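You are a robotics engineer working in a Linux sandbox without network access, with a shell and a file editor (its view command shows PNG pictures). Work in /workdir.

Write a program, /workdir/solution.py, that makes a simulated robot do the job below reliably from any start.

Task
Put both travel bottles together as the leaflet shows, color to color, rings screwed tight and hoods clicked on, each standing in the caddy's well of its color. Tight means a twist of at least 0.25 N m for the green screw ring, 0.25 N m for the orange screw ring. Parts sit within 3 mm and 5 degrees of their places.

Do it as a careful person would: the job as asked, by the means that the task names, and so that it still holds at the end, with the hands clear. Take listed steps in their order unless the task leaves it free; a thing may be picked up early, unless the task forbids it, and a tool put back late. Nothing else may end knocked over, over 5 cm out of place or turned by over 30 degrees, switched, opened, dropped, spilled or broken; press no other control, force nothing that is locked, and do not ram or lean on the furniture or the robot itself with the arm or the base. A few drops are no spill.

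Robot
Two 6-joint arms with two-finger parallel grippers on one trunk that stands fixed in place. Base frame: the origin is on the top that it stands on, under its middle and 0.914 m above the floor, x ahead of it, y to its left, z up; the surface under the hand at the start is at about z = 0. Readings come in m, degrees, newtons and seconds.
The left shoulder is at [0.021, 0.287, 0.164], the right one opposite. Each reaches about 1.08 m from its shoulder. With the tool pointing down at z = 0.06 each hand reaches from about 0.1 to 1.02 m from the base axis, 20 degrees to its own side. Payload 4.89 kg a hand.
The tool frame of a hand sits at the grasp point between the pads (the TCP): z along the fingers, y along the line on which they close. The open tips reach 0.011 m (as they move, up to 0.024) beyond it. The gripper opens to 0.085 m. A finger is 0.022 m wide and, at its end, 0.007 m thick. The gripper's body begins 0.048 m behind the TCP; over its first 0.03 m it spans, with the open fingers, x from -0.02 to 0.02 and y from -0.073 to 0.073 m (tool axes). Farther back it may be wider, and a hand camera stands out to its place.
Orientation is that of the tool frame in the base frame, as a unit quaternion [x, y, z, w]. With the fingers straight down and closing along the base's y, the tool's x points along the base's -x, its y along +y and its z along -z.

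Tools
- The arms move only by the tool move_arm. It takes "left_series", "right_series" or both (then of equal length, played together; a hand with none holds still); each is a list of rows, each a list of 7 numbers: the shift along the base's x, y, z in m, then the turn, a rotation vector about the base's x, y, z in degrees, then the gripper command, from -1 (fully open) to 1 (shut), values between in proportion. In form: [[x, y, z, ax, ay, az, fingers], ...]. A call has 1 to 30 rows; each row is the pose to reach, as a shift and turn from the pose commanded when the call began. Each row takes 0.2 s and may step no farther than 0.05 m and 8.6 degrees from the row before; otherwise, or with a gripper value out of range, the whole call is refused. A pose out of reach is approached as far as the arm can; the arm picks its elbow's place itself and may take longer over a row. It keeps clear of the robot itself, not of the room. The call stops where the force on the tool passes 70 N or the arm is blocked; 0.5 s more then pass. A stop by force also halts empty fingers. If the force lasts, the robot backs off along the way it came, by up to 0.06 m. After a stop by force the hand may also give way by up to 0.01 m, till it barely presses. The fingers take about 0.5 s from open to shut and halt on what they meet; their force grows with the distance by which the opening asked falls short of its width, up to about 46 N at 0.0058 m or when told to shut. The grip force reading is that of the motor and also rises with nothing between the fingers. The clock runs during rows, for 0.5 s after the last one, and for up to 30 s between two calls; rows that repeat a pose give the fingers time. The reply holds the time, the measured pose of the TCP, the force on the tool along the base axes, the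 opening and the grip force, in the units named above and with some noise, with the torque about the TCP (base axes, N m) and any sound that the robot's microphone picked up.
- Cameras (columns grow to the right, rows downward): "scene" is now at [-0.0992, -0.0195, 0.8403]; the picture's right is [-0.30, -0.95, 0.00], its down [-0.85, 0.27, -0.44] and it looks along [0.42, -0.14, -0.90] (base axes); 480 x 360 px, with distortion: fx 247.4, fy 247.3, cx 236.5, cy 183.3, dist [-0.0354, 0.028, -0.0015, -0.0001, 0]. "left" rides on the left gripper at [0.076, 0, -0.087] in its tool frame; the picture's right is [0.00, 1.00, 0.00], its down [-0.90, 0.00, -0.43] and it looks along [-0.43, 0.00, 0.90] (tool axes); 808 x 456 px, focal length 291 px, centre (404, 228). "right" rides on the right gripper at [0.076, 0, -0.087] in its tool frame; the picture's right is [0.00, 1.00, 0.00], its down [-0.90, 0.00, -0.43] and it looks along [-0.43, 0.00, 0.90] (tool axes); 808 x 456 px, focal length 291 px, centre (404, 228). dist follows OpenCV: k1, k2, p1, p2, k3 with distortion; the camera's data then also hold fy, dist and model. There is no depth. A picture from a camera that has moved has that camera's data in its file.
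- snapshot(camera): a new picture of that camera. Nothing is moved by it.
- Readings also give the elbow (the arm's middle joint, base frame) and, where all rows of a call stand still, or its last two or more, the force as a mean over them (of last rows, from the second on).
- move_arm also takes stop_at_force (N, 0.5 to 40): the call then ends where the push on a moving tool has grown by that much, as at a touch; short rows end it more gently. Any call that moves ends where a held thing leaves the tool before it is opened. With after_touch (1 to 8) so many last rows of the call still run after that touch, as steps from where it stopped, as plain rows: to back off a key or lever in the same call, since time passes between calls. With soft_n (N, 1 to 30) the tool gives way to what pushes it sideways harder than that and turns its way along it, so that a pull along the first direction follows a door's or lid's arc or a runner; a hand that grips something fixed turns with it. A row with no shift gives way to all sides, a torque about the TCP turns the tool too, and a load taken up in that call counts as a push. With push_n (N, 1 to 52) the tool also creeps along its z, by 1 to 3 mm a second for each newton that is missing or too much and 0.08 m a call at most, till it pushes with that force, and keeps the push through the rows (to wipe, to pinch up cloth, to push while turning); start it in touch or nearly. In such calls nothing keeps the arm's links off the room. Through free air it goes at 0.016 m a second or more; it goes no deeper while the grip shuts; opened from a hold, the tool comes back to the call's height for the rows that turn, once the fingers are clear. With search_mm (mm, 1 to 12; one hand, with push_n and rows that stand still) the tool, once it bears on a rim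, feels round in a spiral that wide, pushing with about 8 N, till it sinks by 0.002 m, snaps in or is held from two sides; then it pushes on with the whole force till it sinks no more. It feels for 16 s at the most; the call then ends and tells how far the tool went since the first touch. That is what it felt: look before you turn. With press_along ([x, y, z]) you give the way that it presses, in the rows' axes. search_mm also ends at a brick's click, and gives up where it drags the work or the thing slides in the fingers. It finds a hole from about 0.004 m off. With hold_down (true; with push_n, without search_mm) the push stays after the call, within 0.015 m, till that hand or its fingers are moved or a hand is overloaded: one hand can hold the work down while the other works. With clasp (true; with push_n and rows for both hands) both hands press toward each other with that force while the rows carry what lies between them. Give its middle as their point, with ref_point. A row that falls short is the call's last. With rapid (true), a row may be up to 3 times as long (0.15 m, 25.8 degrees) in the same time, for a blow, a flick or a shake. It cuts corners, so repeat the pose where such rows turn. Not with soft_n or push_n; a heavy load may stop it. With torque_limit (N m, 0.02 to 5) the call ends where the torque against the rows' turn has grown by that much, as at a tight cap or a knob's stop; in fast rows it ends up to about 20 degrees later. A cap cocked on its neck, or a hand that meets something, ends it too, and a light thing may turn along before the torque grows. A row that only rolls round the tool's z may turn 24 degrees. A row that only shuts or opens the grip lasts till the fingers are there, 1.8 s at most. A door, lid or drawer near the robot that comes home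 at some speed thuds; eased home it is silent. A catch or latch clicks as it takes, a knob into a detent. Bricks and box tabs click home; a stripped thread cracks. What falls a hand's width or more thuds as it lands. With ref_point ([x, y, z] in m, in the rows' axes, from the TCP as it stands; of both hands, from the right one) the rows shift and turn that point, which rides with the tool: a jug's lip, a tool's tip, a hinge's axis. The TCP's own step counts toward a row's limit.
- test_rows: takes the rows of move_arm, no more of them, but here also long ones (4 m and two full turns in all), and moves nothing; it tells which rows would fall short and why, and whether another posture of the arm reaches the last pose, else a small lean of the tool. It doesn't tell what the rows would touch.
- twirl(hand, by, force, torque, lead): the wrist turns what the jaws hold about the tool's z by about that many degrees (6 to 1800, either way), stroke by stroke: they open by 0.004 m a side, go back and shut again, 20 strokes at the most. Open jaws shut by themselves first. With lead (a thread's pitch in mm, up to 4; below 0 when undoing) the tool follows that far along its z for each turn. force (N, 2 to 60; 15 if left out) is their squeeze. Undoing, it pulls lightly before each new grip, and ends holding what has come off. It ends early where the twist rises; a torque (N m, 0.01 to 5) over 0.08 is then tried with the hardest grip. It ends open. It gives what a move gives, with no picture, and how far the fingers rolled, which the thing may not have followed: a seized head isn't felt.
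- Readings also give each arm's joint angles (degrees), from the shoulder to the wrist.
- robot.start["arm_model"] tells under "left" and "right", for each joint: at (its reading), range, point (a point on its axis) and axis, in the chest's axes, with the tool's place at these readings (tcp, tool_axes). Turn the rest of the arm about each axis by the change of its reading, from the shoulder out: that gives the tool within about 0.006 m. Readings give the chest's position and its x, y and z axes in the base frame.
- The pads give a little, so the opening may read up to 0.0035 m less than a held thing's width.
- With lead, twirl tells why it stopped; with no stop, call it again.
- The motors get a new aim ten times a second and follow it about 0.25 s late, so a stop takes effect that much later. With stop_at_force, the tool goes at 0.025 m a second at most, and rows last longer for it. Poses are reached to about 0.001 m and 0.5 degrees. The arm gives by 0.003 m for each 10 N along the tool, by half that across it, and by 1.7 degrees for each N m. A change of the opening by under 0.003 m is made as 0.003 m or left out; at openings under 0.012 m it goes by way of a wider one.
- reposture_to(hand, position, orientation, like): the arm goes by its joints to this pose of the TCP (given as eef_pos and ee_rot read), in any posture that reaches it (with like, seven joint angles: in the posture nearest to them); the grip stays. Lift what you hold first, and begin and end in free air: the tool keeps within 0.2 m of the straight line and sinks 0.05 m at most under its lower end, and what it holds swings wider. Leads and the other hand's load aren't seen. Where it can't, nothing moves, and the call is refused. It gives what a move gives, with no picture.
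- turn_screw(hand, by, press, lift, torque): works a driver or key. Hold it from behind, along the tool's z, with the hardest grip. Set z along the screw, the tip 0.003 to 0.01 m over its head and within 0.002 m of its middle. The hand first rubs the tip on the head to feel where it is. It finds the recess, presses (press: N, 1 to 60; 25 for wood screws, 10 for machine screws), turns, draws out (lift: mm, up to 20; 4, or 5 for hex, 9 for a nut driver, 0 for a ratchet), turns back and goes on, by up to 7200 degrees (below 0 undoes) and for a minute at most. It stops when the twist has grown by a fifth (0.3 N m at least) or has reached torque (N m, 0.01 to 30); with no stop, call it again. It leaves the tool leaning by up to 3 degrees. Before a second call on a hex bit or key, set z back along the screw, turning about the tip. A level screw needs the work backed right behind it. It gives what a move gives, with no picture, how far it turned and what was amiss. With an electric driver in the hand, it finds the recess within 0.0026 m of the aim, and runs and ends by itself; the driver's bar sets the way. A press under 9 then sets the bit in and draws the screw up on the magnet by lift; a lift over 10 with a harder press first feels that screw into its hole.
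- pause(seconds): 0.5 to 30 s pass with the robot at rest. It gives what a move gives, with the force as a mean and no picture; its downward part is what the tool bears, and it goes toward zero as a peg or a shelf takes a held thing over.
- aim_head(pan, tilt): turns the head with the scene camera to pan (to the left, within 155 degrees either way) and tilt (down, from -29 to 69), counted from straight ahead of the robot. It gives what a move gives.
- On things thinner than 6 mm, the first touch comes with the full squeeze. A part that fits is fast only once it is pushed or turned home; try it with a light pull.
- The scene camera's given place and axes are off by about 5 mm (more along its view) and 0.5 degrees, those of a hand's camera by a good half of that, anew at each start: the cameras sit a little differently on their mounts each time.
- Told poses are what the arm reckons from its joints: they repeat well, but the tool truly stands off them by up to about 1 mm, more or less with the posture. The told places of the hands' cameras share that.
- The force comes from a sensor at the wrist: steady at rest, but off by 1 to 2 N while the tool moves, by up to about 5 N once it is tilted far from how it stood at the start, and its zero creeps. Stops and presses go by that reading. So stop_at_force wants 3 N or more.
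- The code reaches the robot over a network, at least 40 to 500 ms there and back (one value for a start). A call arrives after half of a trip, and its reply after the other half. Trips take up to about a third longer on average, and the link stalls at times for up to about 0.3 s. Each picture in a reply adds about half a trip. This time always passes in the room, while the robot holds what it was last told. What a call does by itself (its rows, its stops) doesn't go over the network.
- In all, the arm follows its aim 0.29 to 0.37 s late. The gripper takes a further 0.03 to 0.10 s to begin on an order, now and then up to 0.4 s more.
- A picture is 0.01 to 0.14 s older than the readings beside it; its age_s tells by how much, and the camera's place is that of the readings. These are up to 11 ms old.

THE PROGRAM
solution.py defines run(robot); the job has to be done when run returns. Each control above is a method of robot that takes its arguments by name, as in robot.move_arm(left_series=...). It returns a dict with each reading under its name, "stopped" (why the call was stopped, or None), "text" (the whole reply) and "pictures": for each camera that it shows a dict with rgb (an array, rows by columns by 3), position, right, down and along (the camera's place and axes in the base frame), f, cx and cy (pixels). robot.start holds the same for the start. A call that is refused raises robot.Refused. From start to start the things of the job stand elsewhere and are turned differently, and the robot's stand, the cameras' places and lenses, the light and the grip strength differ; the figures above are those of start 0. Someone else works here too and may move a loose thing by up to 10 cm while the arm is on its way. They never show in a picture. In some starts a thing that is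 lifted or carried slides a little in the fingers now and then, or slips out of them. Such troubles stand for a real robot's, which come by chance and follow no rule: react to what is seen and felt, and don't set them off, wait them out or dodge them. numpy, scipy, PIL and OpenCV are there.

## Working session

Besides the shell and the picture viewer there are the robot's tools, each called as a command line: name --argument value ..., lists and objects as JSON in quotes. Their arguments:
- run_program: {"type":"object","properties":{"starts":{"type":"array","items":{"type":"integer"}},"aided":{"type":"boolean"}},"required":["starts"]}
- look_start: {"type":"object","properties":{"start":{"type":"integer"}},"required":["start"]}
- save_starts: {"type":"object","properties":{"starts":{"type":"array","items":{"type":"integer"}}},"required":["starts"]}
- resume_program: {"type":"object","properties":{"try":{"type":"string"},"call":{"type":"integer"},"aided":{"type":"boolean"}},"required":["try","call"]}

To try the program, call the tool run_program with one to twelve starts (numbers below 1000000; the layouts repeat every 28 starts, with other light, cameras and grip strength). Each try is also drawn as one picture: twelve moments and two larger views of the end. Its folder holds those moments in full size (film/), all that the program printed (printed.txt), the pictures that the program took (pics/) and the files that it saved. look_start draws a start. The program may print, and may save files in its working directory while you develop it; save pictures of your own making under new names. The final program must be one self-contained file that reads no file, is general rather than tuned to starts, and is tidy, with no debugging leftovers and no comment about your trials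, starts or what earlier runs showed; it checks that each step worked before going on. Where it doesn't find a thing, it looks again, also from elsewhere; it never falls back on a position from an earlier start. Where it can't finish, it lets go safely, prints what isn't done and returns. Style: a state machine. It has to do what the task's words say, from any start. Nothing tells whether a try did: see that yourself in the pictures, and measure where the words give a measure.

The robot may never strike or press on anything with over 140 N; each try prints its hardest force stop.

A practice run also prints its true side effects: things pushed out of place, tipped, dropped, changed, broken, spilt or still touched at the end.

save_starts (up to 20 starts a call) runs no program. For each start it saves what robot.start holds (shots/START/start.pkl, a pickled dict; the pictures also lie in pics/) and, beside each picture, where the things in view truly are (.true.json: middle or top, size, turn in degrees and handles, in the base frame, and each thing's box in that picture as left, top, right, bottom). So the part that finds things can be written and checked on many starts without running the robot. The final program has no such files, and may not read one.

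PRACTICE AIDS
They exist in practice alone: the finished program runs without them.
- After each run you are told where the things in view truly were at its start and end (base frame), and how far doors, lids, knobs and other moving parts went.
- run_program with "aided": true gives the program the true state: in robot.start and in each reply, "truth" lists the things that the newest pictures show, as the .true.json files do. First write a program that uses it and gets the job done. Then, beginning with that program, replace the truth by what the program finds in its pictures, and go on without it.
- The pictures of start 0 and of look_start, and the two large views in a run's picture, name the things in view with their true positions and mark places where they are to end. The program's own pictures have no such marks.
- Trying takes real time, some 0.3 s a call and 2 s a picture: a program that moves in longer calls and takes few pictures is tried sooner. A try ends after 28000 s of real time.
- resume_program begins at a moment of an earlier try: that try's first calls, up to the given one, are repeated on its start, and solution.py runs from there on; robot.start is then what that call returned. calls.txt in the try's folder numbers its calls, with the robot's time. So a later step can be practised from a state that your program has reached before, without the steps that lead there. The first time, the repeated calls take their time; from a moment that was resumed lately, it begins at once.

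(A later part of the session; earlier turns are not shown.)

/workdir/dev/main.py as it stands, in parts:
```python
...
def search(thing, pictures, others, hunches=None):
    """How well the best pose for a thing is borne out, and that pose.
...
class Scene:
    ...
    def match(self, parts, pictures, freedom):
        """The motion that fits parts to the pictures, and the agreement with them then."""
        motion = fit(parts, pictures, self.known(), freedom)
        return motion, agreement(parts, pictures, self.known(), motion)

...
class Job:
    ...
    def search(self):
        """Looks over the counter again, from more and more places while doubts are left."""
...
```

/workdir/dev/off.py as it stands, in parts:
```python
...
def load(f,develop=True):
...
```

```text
Setback: I cannot find the blue vent.
Setback: I cannot find the blue vent.
Setback: I cannot find the blue vent.
Setback: I cannot find the blue vent.
Setback: I cannot find the blue vent.
Setback: the fingers did not get a good grip on the blue vent.
Setback: the blue vent is not where it was.
Setback: I cannot find the blue vent.
Not done for the green bottle: put in the vent, put in the teat, put in the ring, put in the hood.
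Not done for the orange bottle: put in the vent, put in the teat, put in the ring, put in the hood.

start 35: the program ran to its end; ended at 1064 s after 547 calls; force stops 0; side effects: none; picture: runs/027_start35/film.png
truly, at the start (base frame, m): bottle caddy middle [0.228, -0.052, 0.019], turned 80.0 degrees; green travel bottle middle [0.366, -0.098, 0.053], turned -83.0 degrees; bottle vent middle [0.402, -0.019, 0.036], turned -169.0 degrees; bottle teat middle [0.534, -0.284, 0.02], turned 90.0 degrees; orange travel bottle middle [0.112, 0.067, 0.053], turned 13.0 degrees; bottle vent middle [0.449, -0.471, 0.036], turned -178.0 degrees; bottle teat middle [0.055, 0.269, 0.02], turned 179.0 degrees; green screw ring middle [0.016, -0.289, 0.01], turned -7.0 degrees; green bottle hood middle [0.185, -0.228, 0.028], turned -92.0 degrees; orange screw ring middle [0.254, 0.105, 0.01], turned 13.0 degrees; orange bottle hood middle [0.278, -0.253, 0.028], turned -79.0 degrees; stretch wrap roll middle [0.7, -0.35, 0.075], turned 90.0 degrees; label printer plug middle [0.63, -0.16, 0.068], turned 90.0 degrees; scanner cradle plug middle [0.63, 0.08, 0.068], turned 90.0 degrees; packing tape roll middle [0.73, -0.47, 0.024], turned 90.0 degrees; label roll cover middle [0.828, -0.18, 0.111], turned to -0.0 degrees (shut 0.0, open 100.0)
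truly, at the end (base frame, m): bottle caddy middle [0.228, -0.052, 0.019], turned 80.0 degrees; green travel bottle middle [0.219, -0.101, 0.059], turned -93.0 degrees; bottle vent middle [0.219, -0.1, 0.089], turned -160.0 degrees; bottle teat middle [0.385, -0.188, 0.012], turned -54.0 degrees; orange travel bottle middle [0.237, -0.003, 0.059], turned -7.0 degrees; bottle vent middle [0.237, -0.002, 0.089], turned -98.0 degrees; bottle teat middle [0.218, -0.1, 0.133], turned 117.0 degrees; green screw ring middle [0.016, -0.289, 0.01], turned -7.0 degrees; green bottle hood middle [0.185, -0.228, 0.028], turned -92.0 degrees; orange screw ring middle [0.254, 0.105, 0.01], turned 13.0 degrees; orange bottle hood middle [0.278, -0.253, 0.028], turned -79.0 degrees; sealed water bottle middle [0.6, 0.54, 0.101], turned 90.0 degrees; bottle leaflet middle [0.412, 0.284, 0.133], turned -90.0 degrees; card terminal plug middle [0.63, 0.3, 0.068], turned 90.0 degrees; stretch wrap roll middle [0.7, -0.35, 0.075], turned 90.0 degrees; drying stand middle [0.38, -0.275, 0.034], turned -90.0 degrees
truly, parts that move: label roll cover turns from 0 (shut) to 100 (open) degrees: -0 at the start, -0 to -0 on the way, -0 at the end; scan button slides from 0 (shut) to 2 (open) mm: -0 at the start, -0 to -0 on the way, -0 at the end; label text dial turns from -60 (shut) to 60 (open) degrees: -60 at the start, -60 to -60 on the way, -60 at the end; serving drawer slides from 0 (shut) to 430 (open) mm: 0 at the start, 0 to 0 on the way, 0 at the end; wrap top drawer slides from 0 (shut) to 430 (open) mm: 0 at the start, 0 to 0 on the way, 0 at the end; card terminal pay button slides from 0 (shut) to 2 (open) mm: -0 at the start, -0 to -0 on the way, -0 at the end; label printer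 print button slides from 0 (shut) to 2 (open) mm: -0 at the start, -0 to -0 on the way, -0 at the end
Setback: the right arm was stopped on its way: dev drop.
Setback: I find no clear grasp for a teat.
Setback: I find no clear grasp for a teat.
Setback: I find no clear grasp for a teat.
Setback: I find no clear grasp for a teat.
Setback: I find no clear grasp for a teat.
Setback: I find no clear grasp for a teat.
Setback: I find no clear grasp for a teat.
Setback: I find no clear grasp for a teat.
Setback: I find no clear grasp for a teat.
Setback: I find no clear grasp for a teat.
Setback: I find no clear grasp for a teat.
Not done for the green bottle: put in the ring, put in the hood.
Not done for the orange bottle: put in the teat, put in the ring, put in the hood.

start 36: the program ran to its end; ended at 1069 s after 472 calls; force stops 0; side effects: none; picture: runs/027_start36/film.png
truly, at the start (base frame, m): bottle caddy middle [0.329, -0.112, 0.019], turned 89.0 degrees; green travel bottle middle [0.245, -0.513, 0.053], turned -140.0 degrees; bottle vent middle [0.349, -0.452, 0.036], turned 170.0 degrees; bottle teat middle [0.331, -0.549, 0.02], turned -138.0 degrees; orange travel bottle middle [0.102, 0.094, 0.053], turned 146.0 degrees; bottle vent middle [0.423, -0.156, 0.036], turned -178.0 degrees; bottle teat middle [0.176, 0.279, 0.02], turned -154.0 degrees; green screw ring middle [0.192, -0.146, 0.01], turned -69.0 degrees; green bottle hood middle [0.519, -0.275, 0.028], turned -18.0 degrees; orange screw ring middle [0.204, 0.018, 0.01], turned 126.0 degrees; orange bottle hood middle [0.247, -0.308, 0.028], turned -72.0 degrees; pothos cutting middle [0.496, -0.836, 0.115], turned 90.0 degrees; glass plant bowl middle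 [0.495, -0.85, 0.063], turned 90.0 degrees; paper plate middle [0.31, -0.875, 0.01], turned 90.0 degrees; chocolate cookie middle [0.318, -0.882, 0.011], turned 90.0 degrees; bottle leaflet middle [0.403, 0.221, 0.133], turned -84.0 degrees
truly, at the end (base frame, m): bottle caddy middle [0.329, -0.112, 0.019], turned 89.0 degrees; green travel bottle middle [0.328, -0.162, 0.059], turned -70.0 degrees; bottle vent middle [0.349, -0.452, 0.036], turned 170.0 degrees; bottle teat middle [0.331, -0.549, 0.02], turned -138.0 degrees; orange travel bottle middle [0.031, 0.108, 0.028], turned 77.0 degrees; bottle vent middle [0.423, -0.156, 0.036], turned -178.0 degrees; bottle teat middle [0.176, 0.279, 0.02], turned -154.0 degrees; green screw ring middle [0.192, -0.146, 0.01], turned -69.0 degrees; green bottle hood middle [0.519, -0.275, 0.028], turned -18.0 degrees; orange screw ring middle [0.204, 0.018, 0.01], turned 126.0 degrees; orange bottle hood middle [0.247, -0.308, 0.028], turned -72.0 degrees; sealed water bottle middle [0.65, 0.49, 0.101], turned 90.0 degrees; drying stand middle [0.43, -0.325, 0.034], turned -90.0 degrees; bottle leaflet middle [0.403, 0.221, 0.133], turned -84.0 degrees; stretch wrap roll middle [0.75, -0.4, 0.075], turned 90.0 degrees; card terminal plug middle [0.68, 0.25, 0.068], turned 90.0 degrees
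truly, parts that move: label roll cover turns from 0 (shut) to 100 (open) degrees: -0 at the start, -0 to -0 on the way, -0 at the end; label text dial turns from -60 (shut) to 60 (open) degrees: -60 at the start, -60 to -60 on the way, -60 at the end; scan button slides from 0 (shut) to 2 (open) mm: -0 at the start, -0 to -0 on the way, -0 at the end; wrap top drawer slides from 0 (shut) to 430 (open) mm: 0 at the start, 0 to 0 on the way, 0 at the end; serving drawer slides from 0 (shut) to 430 (open) mm: 0 at the start, 0 to 0 on the way, 0 at the end; card terminal pay button slides from 0 (shut) to 2 (open) mm: -0 at the start, -0 to -0 on the way, -0 at the end
Setback: the right hand was stopped on its way out: stopped in row 6 (right hand): the held thing left the tool; the commanded pose is now the measured one.
Setback: I find no clear grasp for a bottle.
Setback: I find no clear grasp for a bottle.
Setback: I find no clear grasp for a bottle.
Setback: I find no clear grasp for a bottle.
Setback: I find no clear grasp for a bottle.
Setback: I find no clear grasp for a bottle.
Setback: I find no clear grasp for a bottle.
Setback: I find no clear grasp for a bottle.
Setback: I find no clear grasp for a bottle.
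Setback: I find no clear grasp for a bottle.
Not done for the green bottle: put in the vent, put in the teat, put in the ring, put in the hood.
Not done for the orange bottle: put in the bottle, put in the vent, put in the teat, put in the ring, put in the hood.

start 37: the program ran to its end; ended at 755 s after 437 calls; force stops 0; side effects: none; picture: runs/027_start37/film.png
truly, at the start (base frame, m): bottle caddy middle [0.197, -0.04, 0.019], turned -143.0 degrees; green travel bottle middle [0.406, -0.004, 0.053], turned 160.0 degrees; bottle vent middle [0.207, -0.192, 0.036], turned -171.0 degrees; bottle teat middle [0.561, -0.181, 0.02], turned 88.0 degrees; orange travel bottle middle [0.266, 0.328, 0.053], turned -114.0 degrees; bottle vent middle [0.508, -0.283, 0.036], turned 133.0 degrees; green screw ring middle [0.315, -0.268, 0.01], turned 67.0 degrees; green bottle hood middle [0.172, -0.279, 0.028], turned 88.0 degrees; orange screw ring middle [0.286, 0.147, 0.01], turned 90.0 degrees; orange bottle hood middle [0.403, -0.406, 0.028], turned 41.0 degrees; bottle leaflet middle [0.462, 0.289, 0.133], turned -98.0 degrees; pothos cutting middle [0.496, -0.736, 0.115], turned 90.0 degrees; label printer plug middle [0.68, -0.11, 0.068], turned 90.0 degrees; scanner cradle cord middle [0.738, 0.123, 0.011]; stretch wrap roll middle [0.75, -0.3, 0.075], turned 90.0 degrees; packing tape roll middle [0.78, -0.42, 0.024], turned 90.0 degrees
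truly, at the end (base frame, m): bottle caddy middle [0.198, -0.04, 0.019], turned -144.0 degrees; green travel bottle middle [0.24, -0.01, 0.059], turned 158.0 degrees; bottle vent middle [0.159, -0.07, 0.089], turned -150.0 degrees; bottle teat middle [0.159, -0.07, 0.133], turned 125.0 degrees; orange travel bottle middle [0.159, -0.07, 0.059], turned 166.0 degrees; bottle vent middle [0.239, -0.011, 0.089], turned 171.0 degrees; bottle teat middle [0.239, -0.011, 0.133], turned -87.0 degrees; green screw ring middle [0.24, -0.01, 0.108], turned -124.0 degrees; green bottle hood middle [0.24, -0.01, 0.131], turned 117.0 degrees; orange screw ring middle [0.159, -0.07, 0.108], turned -107.0 degrees; orange bottle hood middle [0.159, -0.07, 0.131], turned 110.0 degrees; bottle leaflet middle [0.462, 0.289, 0.133], turned -98.0 degrees; pothos cutting middle [0.496, -0.736, 0.115], turned 90.0 degrees; drying stand middle [0.43, -0.225, 0.034], turned -90.0 degrees; glass plant bowl middle [0.495, -0.75, 0.063], turned 90.0 degrees
truly, parts that move: label roll cover turns from 0 (shut) to 100 (open) degrees: -0 at the start, -0 to -0 on the way, -0 at the end; scan button slides from 0 (shut) to 2 (open) mm: -0 at the start, -0 to -0 on the way, -0 at the end
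Setback: the right arm was stopped on its way: dev drop.
Setback: the left hand was stopped on its way out: dev drop.
Setback: the right hand was stopped on its way out: dev drop.
Setback: the left hand was stopped on its way out: dev drop.
Both bottles are put together and stand in their wells.

start 38: the program ran to its end; ended at 1854 s after 855 calls; force stops 2, the hardest at 70 N; side effects: none; picture: runs/027_start38/film.png
truly, at the start (base frame, m): bottle caddy middle [0.292, 0.011, 0.019], turned -92.0 degrees; green travel bottle middle [0.395, 0.097, 0.053], turned 36.0 degrees; bottle vent middle [0.201, -0.169, 0.036], turned 141.0 degrees; bottle teat middle [0.31, -0.329, 0.02], turned 36.0 degrees; orange travel bottle middle [0.265, 0.173, 0.053], turned 128.0 degrees; bottle vent middle [0.428, -0.004, 0.036], turned -167.0 degrees; bottle teat middle [0.287, 0.306, 0.02], turned 95.0 degrees; green bottle hood middle [0.3, -0.434, 0.028], turned 71.0 degrees; orange bottle hood middle [0.224, -0.291, 0.028], turned -120.0 degrees; stretch wrap roll middle [0.7, -0.25, 0.075], turned 90.0 degrees; packing tape roll middle [0.73, -0.37, 0.024], turned 90.0 degrees; label printer plug middle [0.63, -0.06, 0.068], turned 90.0 degrees; scanner cradle plug middle [0.63, 0.18, 0.068], turned 90.0 degrees; pothos cutting middle [0.446, -0.686, 0.115], turned 90.0 degrees; drying stand middle [0.38, -0.175, 0.034], turned -90.0 degrees; scanner cradle cord middle [0.688, 0.173, 0.011]
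truly, at the end (base frame, m): bottle caddy middle [0.294, 0.01, 0.019], turned -92.0 degrees; green travel bottle middle [0.297, 0.06, 0.059], turned 41.0 degrees; bottle vent middle [0.293, -0.04, 0.089], turned 142.0 degrees; bottle teat middle [0.296, 0.06, 0.133], turned 114.0 degrees; orange travel bottle middle [0.293, -0.04, 0.059], turned 96.0 degrees; bottle vent middle [0.296, 0.06, 0.089], turned -147.0 degrees; bottle teat middle [0.294, -0.04, 0.133], turned 157.0 degrees; green screw ring middle [0.297, 0.06, 0.108], turned -58.0 degrees; green bottle hood middle [0.297, 0.06, 0.131], turned 145.0 degrees; orange screw ring middle [0.293, -0.04, 0.108], turned -88.0 degrees; orange bottle hood middle [0.293, -0.04, 0.131], turned -91.0 degrees; bottle leaflet middle [0.443, 0.368, 0.133], turned -89.0 degrees; pothos cutting middle [0.446, -0.686, 0.115], turned 90.0 degrees; sealed water bottle middle [0.6, 0.64, 0.101], turned 90.0 degrees; glass plant bowl middle [0.445, -0.7, 0.063], turned 90.0 degrees; stretch wrap roll middle [0.7, -0.25, 0.075], turned 90.0 degrees
truly, parts that move: label roll cover turns from 0 (shut) to 100 (open) degrees: -0 at the start, -0 to -0 on the way, -0 at the end; scan button slides from 0 (shut) to 2 (open) mm: -0 at the start, -0 to -0 on the way, -0 at the end; label text dial turns from -60 (shut) to 60 (open) degrees: -60 at the start, -60 to -60 on the way, -60 at the end; serving drawer slides from 0 (shut) to 430 (open) mm: 0 at the start, 0 to 0 on the way, 0 at the end; wrap top drawer slides from 0 (shut) to 430 (open) mm: 0 at the start, 0 to 0 on the way, 0 at the end; label printer print button slides from 0 (shut) to 2 (open) mm: -0 at the start, -0 to -0 on the way, -0 at the end; wrap second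 drawer slides from 0 (shut) to 430 (open) mm: 0 at the start, 0 to 0 on the way, 0 at the end
Setback: the right arm was stopped on its way: dev drop.
Setback: the grey teat is not where it was.
Setback: the left arm was stopped on its way: dev drop.
Setback: the right hand was stopped on its way out: stopped in row 1 (right hand): the held thing left the tool; the commanded pose is now the measured one.
Setback: the right hand was stopped on its way out: stopped in row 1 (right hand): the held thing left the tool; the commanded pose is now the measured one.
Both bottles are put together and stand in their wells.

start 39: the program ran to its end; ended at 1177 s after 544 calls; force stops 0; side effects: none; picture: runs/027_start39/film.png
truly, at the start (base frame, m): bottle caddy middle [0.391, -0.066, 0.019], turned 176.0 degrees; green travel bottle middle [0.195, 0.011, 0.053], turned 27.0 degrees; bottle vent middle [0.343, -0.197, 0.036], turned -16.0 degrees; bottle teat middle [0.288, -0.386, 0.02], turned -84.0 degrees; orange travel bottle middle [0.167, 0.156, 0.053], turned -175.0 degrees; bottle vent middle [0.559, -0.235, 0.036], turned 85.0 degrees; bottle teat middle [0.301, 0.067, 0.02], turned -103.0 degrees; green screw ring middle [0.247, -0.153, 0.01], turned -86.0 degrees; green bottle hood middle [0.018, -0.227, 0.028], turned 58.0 degrees; orange screw ring middle [0.279, 0.4, 0.01], turned 58.0 degrees; orange bottle hood middle [0.238, -0.286, 0.028], turned -66.0 degrees; stretch wrap roll middle [0.75, -0.3, 0.075], turned 90.0 degrees; packing tape roll middle [0.78, -0.42, 0.024], turned 90.0 degrees; label printer plug middle [0.68, -0.11, 0.068], turned 90.0 degrees; drying stand middle [0.43, -0.225, 0.034], turned -90.0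 degrees; pothos cutting middle [0.496, -0.736, 0.115], turned 90.0 degrees
truly, at the end (base frame, m): bottle caddy middle [0.391, -0.066, 0.019], turned 176.0 degrees; green travel bottle middle [0.44, -0.071, 0.059], turned -4.0 degrees; bottle vent middle [0.441, -0.071, 0.089], turned -6.0 degrees; bottle teat middle [0.288, -0.386, 0.02], turned -84.0 degrees; orange travel bottle middle [0.341, -0.063, 0.059], turned -175.0 degrees; bottle vent middle [0.699, -0.445, 0.031], turned -1.0 degrees; bottle teat middle [0.301, 0.067, 0.02], turned -103.0 degrees; green screw ring middle [0.247, -0.153, 0.01], turned -86.0 degrees; green bottle hood middle [0.018, -0.227, 0.028], turned 58.0 degrees; orange screw ring middle [0.279, 0.4, 0.01], turned 58.0 degrees; orange bottle hood middle [0.238, -0.286, 0.028], turned -66.0 degrees; bottle leaflet middle [0.459, 0.354, 0.133], turned -89.0 degrees; sealed water bottle middle [0.65, 0.59, 0.101], turned 90.0 degrees; pothos cutting middle [0.496, -0.736, 0.115], turned 90.0 degrees; card terminal plug middle [0.68, 0.35, 0.068], turned 90.0 degrees; drying stand middle [0.43, -0.225, 0.034], turned -90.0 degrees
truly, parts that move: label roll cover turns from 0 (shut) to 100 (open) degrees: -0 at the start, -0 to -0 on the way, -0 at the end; scan button slides from 0 (shut) to 2 (open) mm: -0 at the start, -0 to -0 on the way, -0 at the end; serving drawer slides from 0 (shut) to 430 (open) mm: 0 at the start, 0 to 0 on the way, 0 at the end; wrap top drawer slides from 0 (shut) to 430 (open) mm: 0 at the start, 0 to 0 on the way, 0 at the end; label text dial turns from -60 (shut) to 60 (open) degrees: -60 at the start, -60 to -60 on the way, -60 at the end
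Setback: the right arm was stopped on its way: dev drop.
Setback: I find no clear grasp for a vent.
Setback: the hand met something on its way to the blue vent.
Setback: the hand met something on its way to the blue vent.
Setback: the right arm was stopped on its way: stopped in row 1 (right hand): the held thing left the tool; the commanded pose is now the measured one.
Setback: I find no clear grasp for a vent.
Setback: I find no clear grasp for a vent.
Setback: I find no clear grasp for a vent.
Setback: I find no clear grasp for a vent.
Setback: I find no clear grasp for a vent.
Not done for the green bottle: put in the teat, put in the ring, put in the hood.
Not done for the orange bottle: put in the vent, put in the teat, put in the ring, put in the hood.
```

```bash
cd /workdir && cat > dev/brief.sh <<'EOF'
#!/bin/bash
# brief.sh RUN FROM TO : log without moves, between call numbers
awk -v a=$2 -v b=$3 '{ if (match($0,/#[0-9]+/)) n=substr($0,RSTART+1,RLENGTH-1)+0; if (n>=a && n<=b) print }' /workdir/runs/$1/log.txt | if [ -z "$4" ]; then grep -v '^   #' | grep -v '^   pic' | grep -v '^CHOOSE\|^CARRY\|^RECOVER'; else cat; fi | sed 's/ real [0-9]*//; s/ foot [-0-9. ]*tilt/ tilt/; s/ yaw .*//' | cut -c1-${5:-160}
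EOF
chmod +x dev/brief.sh; grep -n 'DROP\|TROUBLE' runs/027_start28/log.txt | cut -c1-100 | tail -12; grep -A400 'DROP.*hood' runs/027_start28/log.txt | grep -m1 -o '#[0-9]*'
```

```text
465:TROUBLE the blue vent does not sit in its place
561:TROUBLE the grey teat stopped 4 mm short of its place
669:DROP orange ring 285.8 228.0 189.4
670:TROUBLE the left arm was stopped on its way: dev drop
771:DROP green hood 92.1 -196.3 189.0
772:TROUBLE the right arm was stopped on its way: dev drop
803:DROP orange hood 249.7 -246.8 193.2
804:TROUBLE the right arm was stopped on its way: dev drop
843:TROUBLE the orange hood does not click
875:TROUBLE the orange hood is not where it was
935:TROUBLE the green hood stopped 12 mm short of its place
979:TROUBLE I find no clear grasp for a hood
#615
```

```bash
cd /workdir && dev/brief.sh 027_start28 610 900
```

```text
   fit  green hood dof 3 score 0.94 moved -1.1 -0.2 -0.3 tilt 0.2 ERR -0.0 0.2 -0.1 tilt 0
   fit  green hood dof 3 score 0.94 moved -1.2 -0.4 7.4 tilt 0.2 ERR -0.1 -0.0 -0.4 tilt 0
DROP green hood 92.1 -196.3 189.0
TROUBLE the right arm was stopped on its way: dev drop
SEARCH #615
   search green hood  0.95 227.8 -178.9 29.1 tilt 108
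APPROACH #628
   orange hood 246.2 -250.4 28.0 tilt 0 right lean 15 tries 2  park -18.0 cost 1.3
   fit  orange hood dof 2 score 0.96 moved 0.9 0.2 0.0 tilt 0.0 ERR 0.1 0.9 0.0 tilt 0
GRASP #630
   fit  orange hood dof 2 score 0.87 moved -0.4 -0.0 0.0 tilt 0.0 ERR -0.2 0.8 0.0 tilt 0
   fit  orange hood dof 3 score 0.86 moved 0.2 -0.3 0.2 tilt 0.1 ERR -0.1 0.7 0.1 tilt 0
   fit  orange hood dof 3 score 0.85 moved 1.7 -3.1 3.2 tilt 0.1 ERR 1.4 -2.2 -4.9 tilt 0
DROP orange hood 249.7 -246.8 193.2
TROUBLE the right arm was stopped on its way: dev drop
SEARCH #639
   search orange hood  0.84 578.9 -98.8 29.1 tilt 108
   search orange hood  0.83 569.6 -101.3 28.0 tilt 0
   sits orange hood True 
PRESS #682
   fit well+bottle orange hood dof 2 score 0.57 moved 1.2 -0.7 0.0 tilt 0.0 ERR -262.8 89.7 105.0 tilt 108
TROUBLE the orange hood does not click
SEARCH #689
APPROACH #731
   orange hood 306.8 -12.8 132.0 tilt 0 right lean 0 tries 2  park -18.0 cost 0.3
   fit  orange hood dof 2 score 0.35 moved -1.3 0.5 0.0 tilt 0.0 ERR -265.5 90.7 105.0 tilt 108
TROUBLE the orange hood is not where it was
SEARCH #733
   search orange hood  0.78 580.5 -98.7 28.0 tilt 0
   search orange hood  0.91 570.1 -103.1 29.1 tilt 108
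APPROACH #776
   green hood 227.9 -178.9 29.1 tilt 108 left lean 75 tries 2  park -85.0 cost 6.4
   fit  green hood dof 3 score 0.93 moved 0.3 -0.1 0.0 tilt 108.0 ERR 0.2 1.1 1.1 tilt 108
GRASP #781
   fit  green hood dof 3 score 0.90 moved -0.3 -0.3 0.0 tilt 108.0 ERR -0.0 0.8 1.1 tilt 108
   fit  green hood dof 3 score 0.94 moved -0.2 1.0 -5.2 tilt 108.0 ERR -0.5 1.0 -3.0 tilt 108
   fit  green hood dof 3 score 0.95 moved -0.2 0.9 2.5 tilt 108.0 ERR -0.5 1.0 -3.3 tilt 108
SEAT #792
   fit  green hood dof 3 score 0.85 moved 0.3 1.7 1.1 tilt 0.3 ERR 3.2 2.9 1.6 tilt 1
   fit  green hood dof 3 score 0.85 moved 0.2 1.7 9.0 tilt 0.3 ERR 3.0 2.8 1.5 tilt 1
   fit well+bottle green ring dof 2 score -1.00 moved 0.0 0.0 0.0 tilt 0.0 ERR -1.5 -0.0 -0.5 tilt 0
TROUBLE the green hood stopped 12 mm short of its place
SEAT #798
   fit  green hood dof 3 score 0.88 moved -2.9 3.2 2.0 tilt 0.4 ERR 0.9 -1.4 1.3 tilt 3
   fit  green hood dof 3 score 0.88 moved -3.1 3.3 9.8 tilt 0.4 ERR 0.7 -1.3 1.2 tilt 3
   fit well+bottle green ring dof 2 score -1.00 moved 0.0 0.0 0.0 tilt 0.0 ERR -1.5 -0.0 -0.5 tilt 0
VERIFY #804
   fit well+bottle green ring dof 2 score -1.00 moved 0.0 0.0 0.0 tilt 0.0 ERR -1.5 -0.0 -0.5 tilt 0
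   fit  green hood dof 2 score 0.87 moved 0.8 -0.6 0.0 tilt 0.0 ERR -0.7 0.4 -1.0 tilt 0
   sits green hood True 
PRESS #805
   fit well+bottle green hood dof 2 score 0.94 moved 1.0 -0.5 0.0 tilt 0.0 ERR -0.5 0.4 -1.0 tilt 0
   fit well+bottle green hood dof 2 score 0.92 moved 0.3 -0.7 0.0 tilt 0.0 ERR -0.3 -0.2 1.0 tilt 0
TROUBLE I find no clear grasp for a hood
SEARCH #822
   search orange hood  0.32 443.1 134.5 28.0 tilt 0
   search orange hood  0.80 570.6 -105.6 27.8 tilt 180
   sits orange hood True 
PRESS #847
   fit well+bottle orange hood dof 2 score 0.55 moved -0.7 0.6 0.0 tilt 0.0 ERR -264.6 90.5 105.0 tilt 108
   fit well+bottle orange hood dof 2 score 0.53 moved 0.3 -0.1 0.0 tilt 0.0 ERR -264.3 90.4 105.0 tilt 108
INSPECT #855
FINISH #867
```

```bash
cd /workdir && grep -n 'DROP' runs/027_start29/log.txt; dev/brief.sh 027_start29 215 720 | grep -v '^   fit\|sits blue' | head -90
```

```text
195:DROP blue vent 250.5 140.1 213.3
266:DROP grey teat 432.4 167.9 213.4
300:DROP grey teat 459.8 175.5 223.8
   search grey teat  0.92 380.3 253.9 11.9 tilt 113
APPROACH #257
   grey teat 332.0 252.0 11.9 tilt 113 left lean 90 tries 0  park -18.0 cost 9.5
GRASP #260
SET_DOWN #268
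SEARCH #271
APPROACH #315
   grey teat 259.3 209.5 12.2 tilt 113 left lean 90 tries 0  park -18.0 cost 5.3
GRASP #317
SET_DOWN #324
SEARCH #327
APPROACH #364
   grey teat 259.2 210.6 12.5 tilt 113 left lean 90 tries 0  park -18.0 cost 5.1
GRASP #366
SET_DOWN #374
SEARCH #377
APPROACH #418
   grey teat 259.8 210.1 12.3 tilt 113 left lean 90 tries 0  park -18.0 cost 5.1
GRASP #420
SET_DOWN #427
SEARCH #430
APPROACH #473
   grey teat 261.3 211.0 12.6 tilt 113 left lean 90 tries 0  park -18.0 cost 5.0
GRASP #475
SET_DOWN #483
SEARCH #486
APPROACH #528
   grey teat 260.0 209.4 12.3 tilt 113 left lean 90 tries 0  park -18.0 cost 5.2
GRASP #530
TROUBLE the fingers did not get a good grip on the grey teat
SEARCH #536
   search grey teat  0.94 227.0 213.1 11.9 tilt 113
APPROACH #578
   grey teat 227.4 213.6 11.9 tilt 113 left lean 90 tries 0  park -18.0 cost 5.7
GRASP #581
SET_DOWN #589
SEARCH #592
APPROACH #635
   grey teat 260.9 210.9 12.0 tilt 113 left lean 90 tries 0  park -18.0 cost 5.5
GRASP #638
SET_DOWN #645
SEARCH #648
APPROACH #692
   grey teat 261.2 210.7 12.0 tilt 113 left lean 90 tries 0  park -18.0 cost 5.5
GRASP #695
TROUBLE the fingers did not get a good grip on the grey teat
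FINISH #700
```

```bash
cd /workdir && for s in 31 33; do echo == $s; grep -A500 'DROP.*hood' runs/027_start$s/log.txt | grep -v '^   #\|^   pic\|^CHOOSE\|^CARRY\|^RECOVER\|^   fit\|^GRASP\|^APPROACH' | sed 's/ real [0-9]*//' | cut -c1-130 | head -42; done
```

```text
== 31
DROP green hood 249.8 -365.8 219.9
TROUBLE the right arm was stopped on its way: dev drop
SEARCH #325
   search green hood  0.90 223.9 -318.9 27.8 tilt 180
   orange hood 569.8 -314.5 28.0 tilt 0 right lean 0 tries 2  park -18.0 cost 0.4
DROP orange hood 569.4 -314.4 107.9
TROUBLE the right hand was stopped on its way out: dev drop
SEARCH #347
   search orange hood  0.98 617.1 -296.5 29.1 tilt 108
   green hood 223.1 -318.8 27.8 tilt 180 right lean 165 tries 0 flipped park -18.0 cost 1.6
TROUBLE the fingers did not get a good grip on the green hood
SEARCH #397
   green hood 227.1 -320.8 27.8 tilt 180 right lean 165 tries 0 flipped park -18.0 cost 1.7
SET_DOWN #445
SEARCH #448
   search green hood  0.98 286.8 -334.3 28.0 tilt 0
   green hood 286.8 -334.3 28.0 tilt 0 left lean 15 tries 2  park -18.0 cost 1.1
SEAT #500
VERIFY #506
   sits green hood True 
PRESS #507
   orange hood 617.3 -296.3 29.1 tilt 108 left lean 150 tries 0 flipped park -18.0 cost 3.1
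SET_DOWN #530
SEARCH #533
   orange hood 291.3 -386.0 29.0 tilt 108 right lean 150 tries 0 flipped park -18.0 cost 2.0
SET_DOWN #556
SEARCH #559
   orange hood 290.6 -386.6 29.4 tilt 108 right lean 150 tries 0 flipped park -18.0 cost 2.0
SET_DOWN #611
SEARCH #614
   orange hood 288.9 -384.8 29.1 tilt 108 right lean 150 tries 0 flipped park -18.0 cost 2.0
SET_DOWN #665
SEARCH #668
   orange hood 290.7 -389.3 28.8 tilt 108 right lean 150 tries 0 flipped park -18.0 cost 2.0
SET_DOWN #720
SEARCH #723
   orange hood 291.1 -388.7 28.8 tilt 108 right lean 150 tries 0 flipped park -18.0 cost 2.0
SET_DOWN #775
SEARCH #778
   orange hood 290.8 -387.7 29.4 tilt 108 right lean 150 tries 0 flipped park -18.0 cost 2.0
SET_DOWN #827
SEARCH #830
== 33
DROP green hood 264.1 -400.4 216.9
TROUBLE the right arm was stopped on its way: dev drop
SEARCH #639
   search green hood  0.95 365.7 -327.5 27.8 tilt 180
   orange hood 350.5 -395.8 28.0 tilt 0 right lean 0 tries 2  park -18.0 cost 0.9
DROP orange hood 349.4 -395.7 217.1
TROUBLE the right arm was stopped on its way: dev drop
SEARCH #663
   search orange hood  0.95 359.4 -395.7 28.0 tilt 0
   orange hood 359.7 -396.0 28.0 tilt 0 right lean 0 tries 2  park -18.0 cost 1.2
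SEAT #714
VERIFY #720
   sits orange hood True 
PRESS #721
   green hood 365.9 -327.7 27.8 tilt 180 right lean 165 tries 0 flipped park -18.0 cost 2.0
SET_DOWN #746
SEARCH #749
   green hood 264.6 -326.2 29.1 tilt 108 right lean 150 tries 0 flipped park -18.0 cost 2.1
SET_DOWN #771
SEARCH #774
   green hood 259.3 -331.6 28.8 tilt 108 right lean 150 tries 0 flipped park -18.0 cost 2.0
SET_DOWN #825
SEARCH #828
   green hood 260.7 -330.4 29.0 tilt 108 right lean 150 tries 0 flipped park -18.0 cost 2.0
SET_DOWN #879
SEARCH #882
   green hood 260.4 -331.3 29.4 tilt 108 right lean 150 tries 0 flipped park -18.0 cost 2.1
SET_DOWN #931
SEARCH #934
   green hood 261.2 -329.7 29.3 tilt 108 right lean 150 tries 0 flipped park -18.0 cost 2.0
SET_DOWN #988
SEARCH #991
   green hood 261.5 -329.4 29.3 tilt 108 right lean 150 tries 0 flipped park -18.0 cost 2.0
SET_DOWN #1041
SEARCH #1044
   green hood 260.4 -330.1 29.2 tilt 108 right lean 150 tries 0 flipped park -18.0 cost 2.1
SET_DOWN #1093
SEARCH #1096
   green hood 260.6 -329.5 29.1 tilt 108 right lean 150 tries 0 flipped park -18.0 cost 2.1
SET_DOWN #1149
SEARCH #1152
   green hood 260.8 -330.7 29.9 tilt 108 right lean 150 tries 0 flipped park -18.0 cost 2.0
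```

```bash
cd /workdir && cat > dev/drops.py <<'EOF'
"""Each drop: the part, where it was lost, its true rest, and what the program found."""
import sys,pickle,glob,re,numpy as np
for run in sorted(sum((glob.glob('/workdir/runs/%s*'%a) for a in sys.argv[1:]),[])):
    L=open(run+'/log.txt').read().splitlines(); part=None; pic=0; pos=''
    for i,l in enumerate(L):
        if l.startswith('APPROACH'): part=L[i+1].split()[:2]
        if l.startswith('   pic'): pic=int(l.split()[1])
        if l.startswith('   #'): pos=' '.join(l.split('-> ')[1].split()[:3])
        if l.startswith('TROUBLE') and re.search('dev drop|left the tool|slipped',l):
            found=[x for x in L[i:i+120] if x.startswith('   search '+' '.join(part))][:1]
            key={'bottle':part[0]+' travel','ring':part[0]+' screw','hood':part[0]+' bottle hood'}.get(part[1],part[1]); T={}
            for n in range(pic+1,pic+7):
                try: d=pickle.load(open(run+'/p%03d.pkl'%n,'rb'))
                except Exception: break
                for t in d['truth'] or []:
                    if key in t['name'] and 'centre' in t and (part[1] not in('vent','teat') or t.get('tilt',0)>3): T[tuple(np.round(t['centre'],2))]=(t['centre'],t.get('tilt'))
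            print(run[14:],'dev' if 'dev' in l else 'NAT','lift ' if 'way out' in l else 'carry',part[1],'at',pos,'| true',*[('%s %s'%(np.round(1000*np.array(c)).astype(int),t)) for c,t in list(T.values())[-2:]],'| found',found[0].split(part[1])[1] if found else '')
EOF
python3 dev/drops.py 024 025 026 027 | sort -k4,4 -k2,2
```

```text
024_start14 NAT lift  bottle at 114.3 -167.9 133.8 | true [ 116 -169   53] 0 | found   1.08 117.0 -169.8 52.5 tilt 0
025_start1 NAT lift  bottle at 170.5 49.9 154.8 | true [155  49  53] 0 | found   0.60 609.2 181.5 27.5 tilt 90
027_start34 NAT lift  bottle at 383.5 -79.0 154.9 | true [455 -59  28] 90 | found   0.95 454.3 -59.5 27.5 tilt 90
027_start36 NAT lift  bottle at 102.9 91.5 155.1 | true [ 31 108  28] 90 | found   0.66 329.1 -46.8 52.5 tilt 0
027_start30 dev lift  bottle at 463.0 -380.5 155.1 | true [ 467 -381   53] 0 | found   1.01 467.7 -381.8 52.5 tilt 0
025_start13 NAT lift  hood at 499.5 -262.3 108.3 | true [ 500 -258   28] 0 | found   0.98 500.7 -259.0 28.0 tilt 0
027_start30 dev lift  hood at 352.0 -457.5 107.3 | true [ 350 -457   28] 0 | found   0.99 350.5 -458.5 28.0 tilt 0
027_start31 dev lift  hood at 569.4 -314.4 107.9 | true [ 619 -297   28] 108 | found   0.98 617.1 -296.5 29.1 tilt 108
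024_start15 NAT lift  ring at 140.0 208.1 89.8 | true [150 209  10] 0 | found   0.93 149.9 208.7 9.5 tilt 0
027_start33 dev lift  ring at 171.1 159.4 107.4 | true [174 162  10] 0 | found   0.96 174.5 162.0 9.5 tilt 0
027_start37 dev lift  ring at 315.7 -268.0 106.8 | true [ 313 -270   10] 0 | found   0.96 314.1 -268.8 9.5 tilt 0
025_start17 NAT lift  teat at 497.7 50.0 51.1 | true | found   0.97 499.1 51.7 20.0 tilt 0
027_start38 NAT lift  teat at 468.2 -390.7 26.7 | true [ 469 -391   12] 113 | found 
027_start38 NAT lift  teat at 468.4 -390.5 36.1 | true [ 469 -391   12] 113 | found 
027_start37 dev lift  teat at 116.5 161.4 108.3 | true | found   0.99 117.2 160.9 20.0 tilt 0
027_start37 dev lift  teat at 521.5 -159.0 99.7 | true | found   0.93 542.3 -172.0 20.0 tilt 0
026_start12 NAT lift  vent at 426.2 13.7 166.6 | true | found   0.99 427.7 15.7 36.5 tilt 0
026_start24 NAT lift  vent at 348.5 -149.1 166.6 | true | found   0.99 347.7 -150.8 36.5 tilt 0
027_start30 dev lift  vent at 140.0 -217.1 165.8 | true | found   0.99 139.5 -229.6 36.5 tilt 0
027_start28 dev carry bottle at 329.2 -370.6 171.5 | true [ 370 -427   28] 90 | found   0.96 369.2 -426.9 27.5 tilt 90
027_start33 dev carry bottle at 202.7 -47.1 164.5 | true [102   9  27] 90 | found   1.02 101.5 10.2 27.5 tilt 90
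027_start34 dev carry bottle at 280.6 146.8 119.5 | true [-435 -680 -886] 90 [-421 -691 -886] 90 | found   0.75 268.1 -31.9 52.5 tilt 0
027_start38 dev carry bottle at 284.6 112.0 231.2 | true [267 171  53] 0 | found   0.94 267.8 170.3 52.5 tilt 0
025_start16 NAT carry hood at 311.9 -294.5 178.7 | true [ 424 -345   28] 108 [ 426 -340   28] 108 | found   0.90 425.8 -341.0 29.2 tilt 90
027_start28 dev carry hood at 249.7 -246.8 193.2 | true [ 571 -103   27] 108 | found   0.84 578.9 -98.8 29.1 tilt 108
027_start28 dev carry hood at 92.1 -196.3 189.0 | true [ 228 -180   28] 108 | found   0.95 227.8 -178.9 29.1 tilt 108
027_start31 dev carry hood at 249.8 -365.8 219.9 | true [ 223 -321   28] 108 | found   0.90 223.9 -318.9 27.8 tilt 180
027_start33 dev carry hood at 264.1 -400.4 216.9 | true [ 366 -328   28] 180 | found   0.95 365.7 -327.5 27.8 tilt 180
027_start33 dev carry hood at 349.4 -395.7 217.1 | true [ 360 -397   28] 0 | found   0.95 359.4 -395.7 28.0 tilt 0
027_start28 dev carry ring at 285.8 228.0 189.4 | true [291 227  10] 0 | found   0.93 290.4 226.7 9.5 tilt 0
027_start31 dev carry ring at 311.5 -208.0 256.9 | true [ 343 -209   10] 0 | found   0.95 342.5 -208.3 9.5 tilt 0
027_start31 dev carry ring at 327.4 141.7 257.1 | true [333 168  10] 0 | found   0.95 332.4 168.8 9.5 tilt 0
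027_start32 dev carry ring at 260.2 350.9 154.2 | true [253 359  10] 0 | found   0.95 251.9 358.9 9.5 tilt 0
027_start33 dev carry ring at 205.8 -571.9 161.1 | true [ 201 -567   10] 0 | found   0.94 200.9 -565.3 9.5 tilt 0
027_start29 dev carry teat at 432.4 167.9 213.4 | true [332 251  12] 113 | found   0.95 331.8 252.1 11.9 tilt 113
027_start29 dev carry teat at 459.8 175.5 223.8 | true [332 251  12] 113 [379 253  12] 113 | found   0.92 380.3 253.9 11.9 tilt 113
027_start35 dev carry teat at 249.8 -113.2 217.0 | true [ 385 -188   12] 113 | found   0.93 384.4 -187.9 11.9 tilt 113
027_start38 dev carry teat at 309.5 251.5 147.2 | true [281 256  12] 113 | found   0.96 281.0 256.2 11.9 tilt 113
027_start39 NAT carry vent at 516.9 -392.9 305.2 | true [ 699 -445   31] 140 | found   0.95 698.6 -443.2 31.8 tilt 143
027_start28 dev carry vent at 291.8 -70.6 240.0 | true [ 311 -135   31] 140 | found   0.95 309.4 -134.3 31.8 tilt 143
027_start29 dev carry vent at 250.5 140.1 213.3 | true | found   0.98 250.4 138.1 36.5 tilt 0
027_start30 dev carry vent at 314.6 -218.1 213.2 | true | found   0.92 313.4 -216.7 36.5 tilt 0
027_start32 dev carry vent at 302.9 -4.2 242.0 | true [399  95  14] 74 | found   0.88 398.6 93.7 15.8 tilt 79
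027_start32 dev carry vent at 457.3 -226.6 236.2 | true [399  95  14] 74 | found   0.99 487.2 -287.9 36.5 tilt 0
027_start33 dev carry vent at 323.7 -203.5 236.5 | true [ 332 -218   14] 74 | found   0.84 320.2 -189.8 31.8 tilt 143
027_start33 dev carry vent at 521.4 -159.1 236.4 | true | found   0.99 522.6 -158.6 36.5 tilt 0
027_start37 dev carry vent at 510.1 -283.6 213.2 | true | found   1.00 508.8 -284.0 36.5 tilt 0
027_start39 dev carry vent at 497.1 -163.7 237.2 | true [ 508 -227   14] 74 | found   0.90 507.6 -226.6 15.8 tilt 79
```

```bash
cd /workdir && grep -B12 -A3 'TROUBLE.*held thing' runs/027_start38/log.txt | grep -v '^   pic' | cut -c1-200 | head -50; grep -n '70 N\|passed\|blocked' runs/027_start38/log.txt | cut -c1-300
```

```text
   #327 t678 r n21 [-39.0 -207.8 -128.8]  -> 637.9 -288.0 232.0 F -0.6 0.9 -0.7 Tz -0.06 w 59.9 g 0 q6 7
   #328 t684 r n21 [-169.2 -104.9 -128.2]  -> 468.5 -392.6 103.6 F -0.7 0.8 -0.7 Tz -0.07 w 59.9 g 0 q6 151
   fit  grey teat dof 3 score 0.75 moved -0.4 1.8 -0.0 foot -0.4 1.6 0.0 tilt 113.2 ERR 1.4 0.2 -0.4 tilt 112 yaw 162.0
GRASP #329 real 1001
   #330 t686 r n1 [-0.4 1.8 0.0]  -> 467.8 -391.3 103.9 F -0.3 0.7 -1.1 Tz -0.07 w 59.9 g 0 q6 152
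   #331 t690 r n17 [0.1 0.1 -80.1] {'stop_at_force': 6.0} -> 467.7 -391.0 23.9 F -1.2 1.3 -0.8 Tz -0.10 w 59.9 g 0 q6 152
   fit  grey teat dof 3 score 0.84 moved 0.1 0.2 0.0 foot 0.1 0.2 0.0 tilt 113.2 ERR 1.5 0.4 -0.4 tilt 112 yaw 162.0
   #333 t692 r n1 [0.2 0.2 -0.1] {'stop_at_force': 6.0} -> 468.6 -390.6 23.6 F -1.3 0.8 -0.8 Tz -0.07 w 59.9 g 0 q6 152
   #334 t694 r n2 [0.0 0.0 0.0]  -> 468.3 -391.1 25.8 F 0.5 -0.1 5.8 Tz -0.03 w 31.1 g 2 q6 152
   #335 t695 r n6 [-0.2 -0.1 79.5]  -> 468.2 -390.7 26.7 F -1.6 1.0 -0.8 Tz -0.09 w 25.9 g 5 q6 152 stopped in row 1 (right hand): the held thing left the tool; the commanded pose is now the measured 
TROUBLE the right hand was stopped on its way out: stopped in row 1 (right hand): the held thing left the tool; the commanded pose is now the measured one
RECOVER #335 real 1014
   #336 t697 r n6 [-0.1 -0.3 77.0]  -> 468.1 -390.3 103.2 F -1.2 1.0 -1.5 Tz -0.09 w 25.9 g 5 q6 152
CHOOSE #336 real 1018
--
   #493 t1059 r n21 [-31.9 -252.8 -118.1]  -> 676.2 -269.9 242.6 F -0.5 1.4 -0.1 Tz -0.05 w 60.5 g 0 q6 11
   #494 t1064 r n21 [-207.2 -121.7 -138.3]  -> 469.7 -391.6 104.3 F 0.1 1.3 -1.3 Tz -0.09 w 60.5 g 0 q6 150
   fit  grey teat dof 3 score 0.75 moved -0.2 1.2 0.0 foot -0.1 1.0 0.0 tilt 113.0 ERR 1.3 -0.2 0.2 tilt 113 yaw 158.0
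GRASP #495 real 1490
   #496 t1066 r n1 [-0.3 1.2 -0.0]  -> 468.9 -390.7 104.5 F -0.5 1.5 -1.4 Tz -0.10 w 60.5 g 0 q6 151
   #497 t1070 r n17 [0.0 0.1 -80.1] {'stop_at_force': 6.0} -> 468.9 -390.5 24.3 F -0.7 1.4 -0.8 Tz -0.10 w 60.5 g 0 q6 151
   fit  grey teat dof 3 score 0.85 moved -0.2 0.3 0.0 foot -0.2 0.4 0.0 tilt 113.0 ERR 1.1 0.1 0.2 tilt 113 yaw 158.0
   #499 t1072 r n1 [-0.2 0.3 -0.0] {'stop_at_force': 6.0} -> 469.0 -390.5 24.4 F -0.6 1.6 -0.6 Tz -0.11 w 60.5 g 0 q6 151
   #500 t1075 r n2 [0.0 0.0 0.0]  -> 468.6 -390.5 26.2 F -0.6 1.7 -0.1 Tz -0.13 w 28.1 g 3 q6 151 stopped in row 2 (right hand): the held thing left the tool; the commanded pose is now the measured on
   #501 t1076 r n6 [0.4 0.1 78.1]  -> 468.4 -390.5 36.1 F -1.1 1.5 -1.9 Tz -0.11 w 28.1 g 2 q6 151 stopped in row 1 (right hand): the held thing left the tool; the commanded pose is now the measured o
TROUBLE the right hand was stopped on its way out: stopped in row 1 (right hand): the held thing left the tool; the commanded pose is now the measured one
RECOVER #501 real 1502
   #502 t1078 r n5 [0.6 0.1 68.2]  -> 468.2 -390.5 104.1 F -0.7 1.3 -1.4 Tz -0.09 w 28.1 g 2 q6 151
CHOOSE #502 real 1504
381:   #276 t563 r n2 [0.0 0.0 0.0]  -> 468.4 -389.0 27.4 F -0.3 0.9 0.5 Tz -0.07 w 24.5 g 27 q6 150 stopped in row 1 (right hand): the force on the tool passed its limit at 70 N (the readings are from after the stop); the commanded pose is now the measured one
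551:   #447 t949 r n2 [0.0 0.0 0.0]  -> 469.8 -390.6 26.6 F -0.5 0.7 0.1 Tz -0.06 w 26.8 g 5 q6 148 stopped in row 1 (right hand): the force on the tool passed its limit at 70 N (the readings are from after the stop); the commanded pose is now the measured one
```

```bash
cd /workdir && grep -B9 'TROUBLE.*met some' runs/027_start32/log.txt | grep -v '^   pic' | cut -c1-170 | head -22;  echo; grep -A60 'TROUBLE I find no clear' runs/027_start39/log.txt | head -0;  grep -B22 'TROUBLE.*held thing' runs/027_start39/log.txt | grep -v '^   pic' | cut -c1-170
```

```text
   blue vent 398.8 94.2 15.8 tilt 79 left lean 105 tries 0 flipped park -18.0 cost 5.1
   #190 t378 r n12 [204.1 -407.8 169.6]  -> 461.2 -462.3 388.9 F -2.4 -0.9 -0.1 Tz -0.08 w 28.8 g 0 q6 -14
   #191 t382 l n18 [-100.9 -405.3 -102.5]  -> 360.5 57.7 287.2 F -0.7 1.4 1.4 Tz -0.10 w 29.4 g 0 q6 -89
   #192 t384 l n5 [0.0 -0.1 -190.2]  -> 360.4 57.5 96.8 F -0.6 1.2 1.8 Tz -0.08 w 29.4 g 0 q6 -89
   fit  blue vent dof 3 score 0.85 moved -1.0 0.7 0.0 foot -1.9 1.6 0.0 tilt 79.0 ERR -1.2 -0.1 1.8 tilt 74 yaw 157.0
GRASP #193 real 576
   #194 t386 l n1 [-1.4 1.1 -0.1]  -> 359.3 58.8 96.8 F -1.2 0.9 2.1 Tz -0.08 w 29.4 g 0 q6 -91
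   #195 t390 l n17 [25.2 24.3 -72.0] {'stop_at_force': 6.0} -> 383.9 82.1 26.3 F -0.6 1.2 2.4 Tz -0.07 w 29.4 g 0 q6 -96 stopped in row 17 (left hand): the force on the t
TROUBLE the hand met something on its way to the blue vent
--
   blue vent 398.1 94.5 15.8 tilt 79 right lean 105 tries 0 flipped park -18.0 cost 7.7
   #210 t422 l n9 [101.3 125.4 47.1]  -> 461.5 462.4 388.7 F 0.3 -0.7 1.4 Tz -0.08 w 85.1 g 0 q6 -14
   #211 t426 r n15 [-76.9 545.0 -214.4]  -> 383.6 82.9 174.2 F 0.0 -1.0 -0.2 Tz 0.06 w 28.8 g 0 q6 3
   #212 t427 r n2 [0.2 -0.1 -69.9]  -> 384.0 83.0 104.6 F -1.3 -1.1 -0.1 Tz 0.01 w 28.8 g 0 q6 3
   fit  blue vent dof 3 score 0.86 moved -2.0 -2.8 0.0 foot -1.5 -3.3 0.0 tilt 79.0 ERR -2.9 -3.3 1.8 tilt 74 yaw 157.0
GRASP #213 real 625
   #214 t429 r n1 [-1.6 -3.2 -0.0]  -> 383.1 79.7 104.4 F -1.2 -0.4 0.0 Tz -0.03 w 28.8 g 0 q6 2
   #215 t433 r n16 [-0.1 -0.1 -80.0] {'stop_at_force': 6.0} -> 382.5 79.8 25.9 F -0.4 -0.2 0.4 Tz 0.02 w 28.8 g 0 q6 2 stopped in row 16 (right hand): the force on the to
TROUBLE the hand met something on its way to the blue vent
--
   blue vent 398.7 94.2 15.8 tilt 79 left lean 105 tries 0 flipped park -18.0 cost 9.0
   #260 t528 r n20 [-217.1 -149.8 16.5]  -> 461.7 -463.0 389.1 F -0.7 -0.3 0.5 Tz -0.01 w 85.1 g 0 q6 -14

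   sits blue vent True 
CHOOSE #327 real 964
APPROACH #327 real 964
   blue vent 470.1 -389.3 17.1 tilt 79 right lean 60 tries 2  park -18.0 cost 3.0
   #328 t700 r n18 [-150.3 -128.0 -256.2]  -> 514.5 -396.9 116.3 F 0.1 -1.1 -0.2 Tz -0.05 w 36.3 g 0 q6 -4
   fit  blue vent dof 3 score 0.90 moved 0.8 -0.5 0.0 foot 0.7 -1.2 0.0 tilt 79.5 ERR -0.1 1.2 4.1 tilt 74 yaw 142.0
GRASP #329 real 977
   #330 t702 r n1 [1.0 0.4 0.0]  -> 515.5 -396.0 116.3 F 0.0 -0.8 -0.5 Tz -0.03 w 36.3 g 0 q6 -4
   #331 t706 r n16 [0.0 -0.1 -80.0] {'stop_at_force': 6.0} -> 516.0 -396.1 36.4 F 0.3 -0.9 -0.4 Tz -0.03 w 36.3 g 0 q6 -4
   fit  blue vent dof 3 score 0.87 moved -0.4 0.1 0.0 foot -0.4 0.1 0.0 tilt 79.5 ERR -0.5 1.3 4.1 tilt 74 yaw 142.0
   #333 t708 r n1 [-0.5 0.0 0.0] {'stop_at_force': 6.0} -> 514.9 -396.2 36.6 F 0.1 -0.9 -0.3 Tz -0.03 w 36.3 g 0 q6 -4
   #334 t710 r n2 [0.0 0.0 0.0]  -> 514.9 -396.2 36.6 F 0.3 -1.1 -0.1 Tz -0.04 w 12.9 g 18 q6 -4
   #335 t712 r n6 [0.5 -0.2 79.9]  -> 515.9 -396.2 116.5 F 0.1 -1.4 -1.2 Tz -0.07 w 12.9 g 18 q6 -4
   fit  blue vent dof 4 score 0.81 moved -1.5 0.1 2.4 foot -1.8 0.2 4.3 tilt 82.5 ERR -2.1 0.5 6.4 tilt 74 yaw 138.0
   fit  blue vent dof 4 score 0.89 moved -0.8 0.1 0.5 foot -1.0 0.1 1.6 tilt 81.2 ERR -1.3 0.5 -3.5 tilt 74 yaw 138.0
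   fit  blue vent dof 4 score 0.90 moved -0.4 0.0 4.0 foot -0.6 0.1 4.8 tilt 80.7 ERR -1.0 0.4 -7.9 tilt 74 yaw 138.0
CARRY #336 real 991
   #337 t715 r n6 [0.5 -0.3 190.2]  -> 515.8 -396.9 306.4 F 0.6 -1.4 -0.9 Tz -0.06 w 7.5 g 1 q6 -4
   #338 t716 r n14 [-187.3 328.5 0.1]  -> 516.9 -392.9 305.2 F 0.6 -1.1 -0.6 Tz -0.04 w 7.2 g 0 q6 -5 heard: thud stopped in row 1 (right hand): the held thing left the t
TROUBLE the right arm was stopped on its way: stopped in row 1 (right hand): the held thing left the tool; the commanded pose is now the measured one
```

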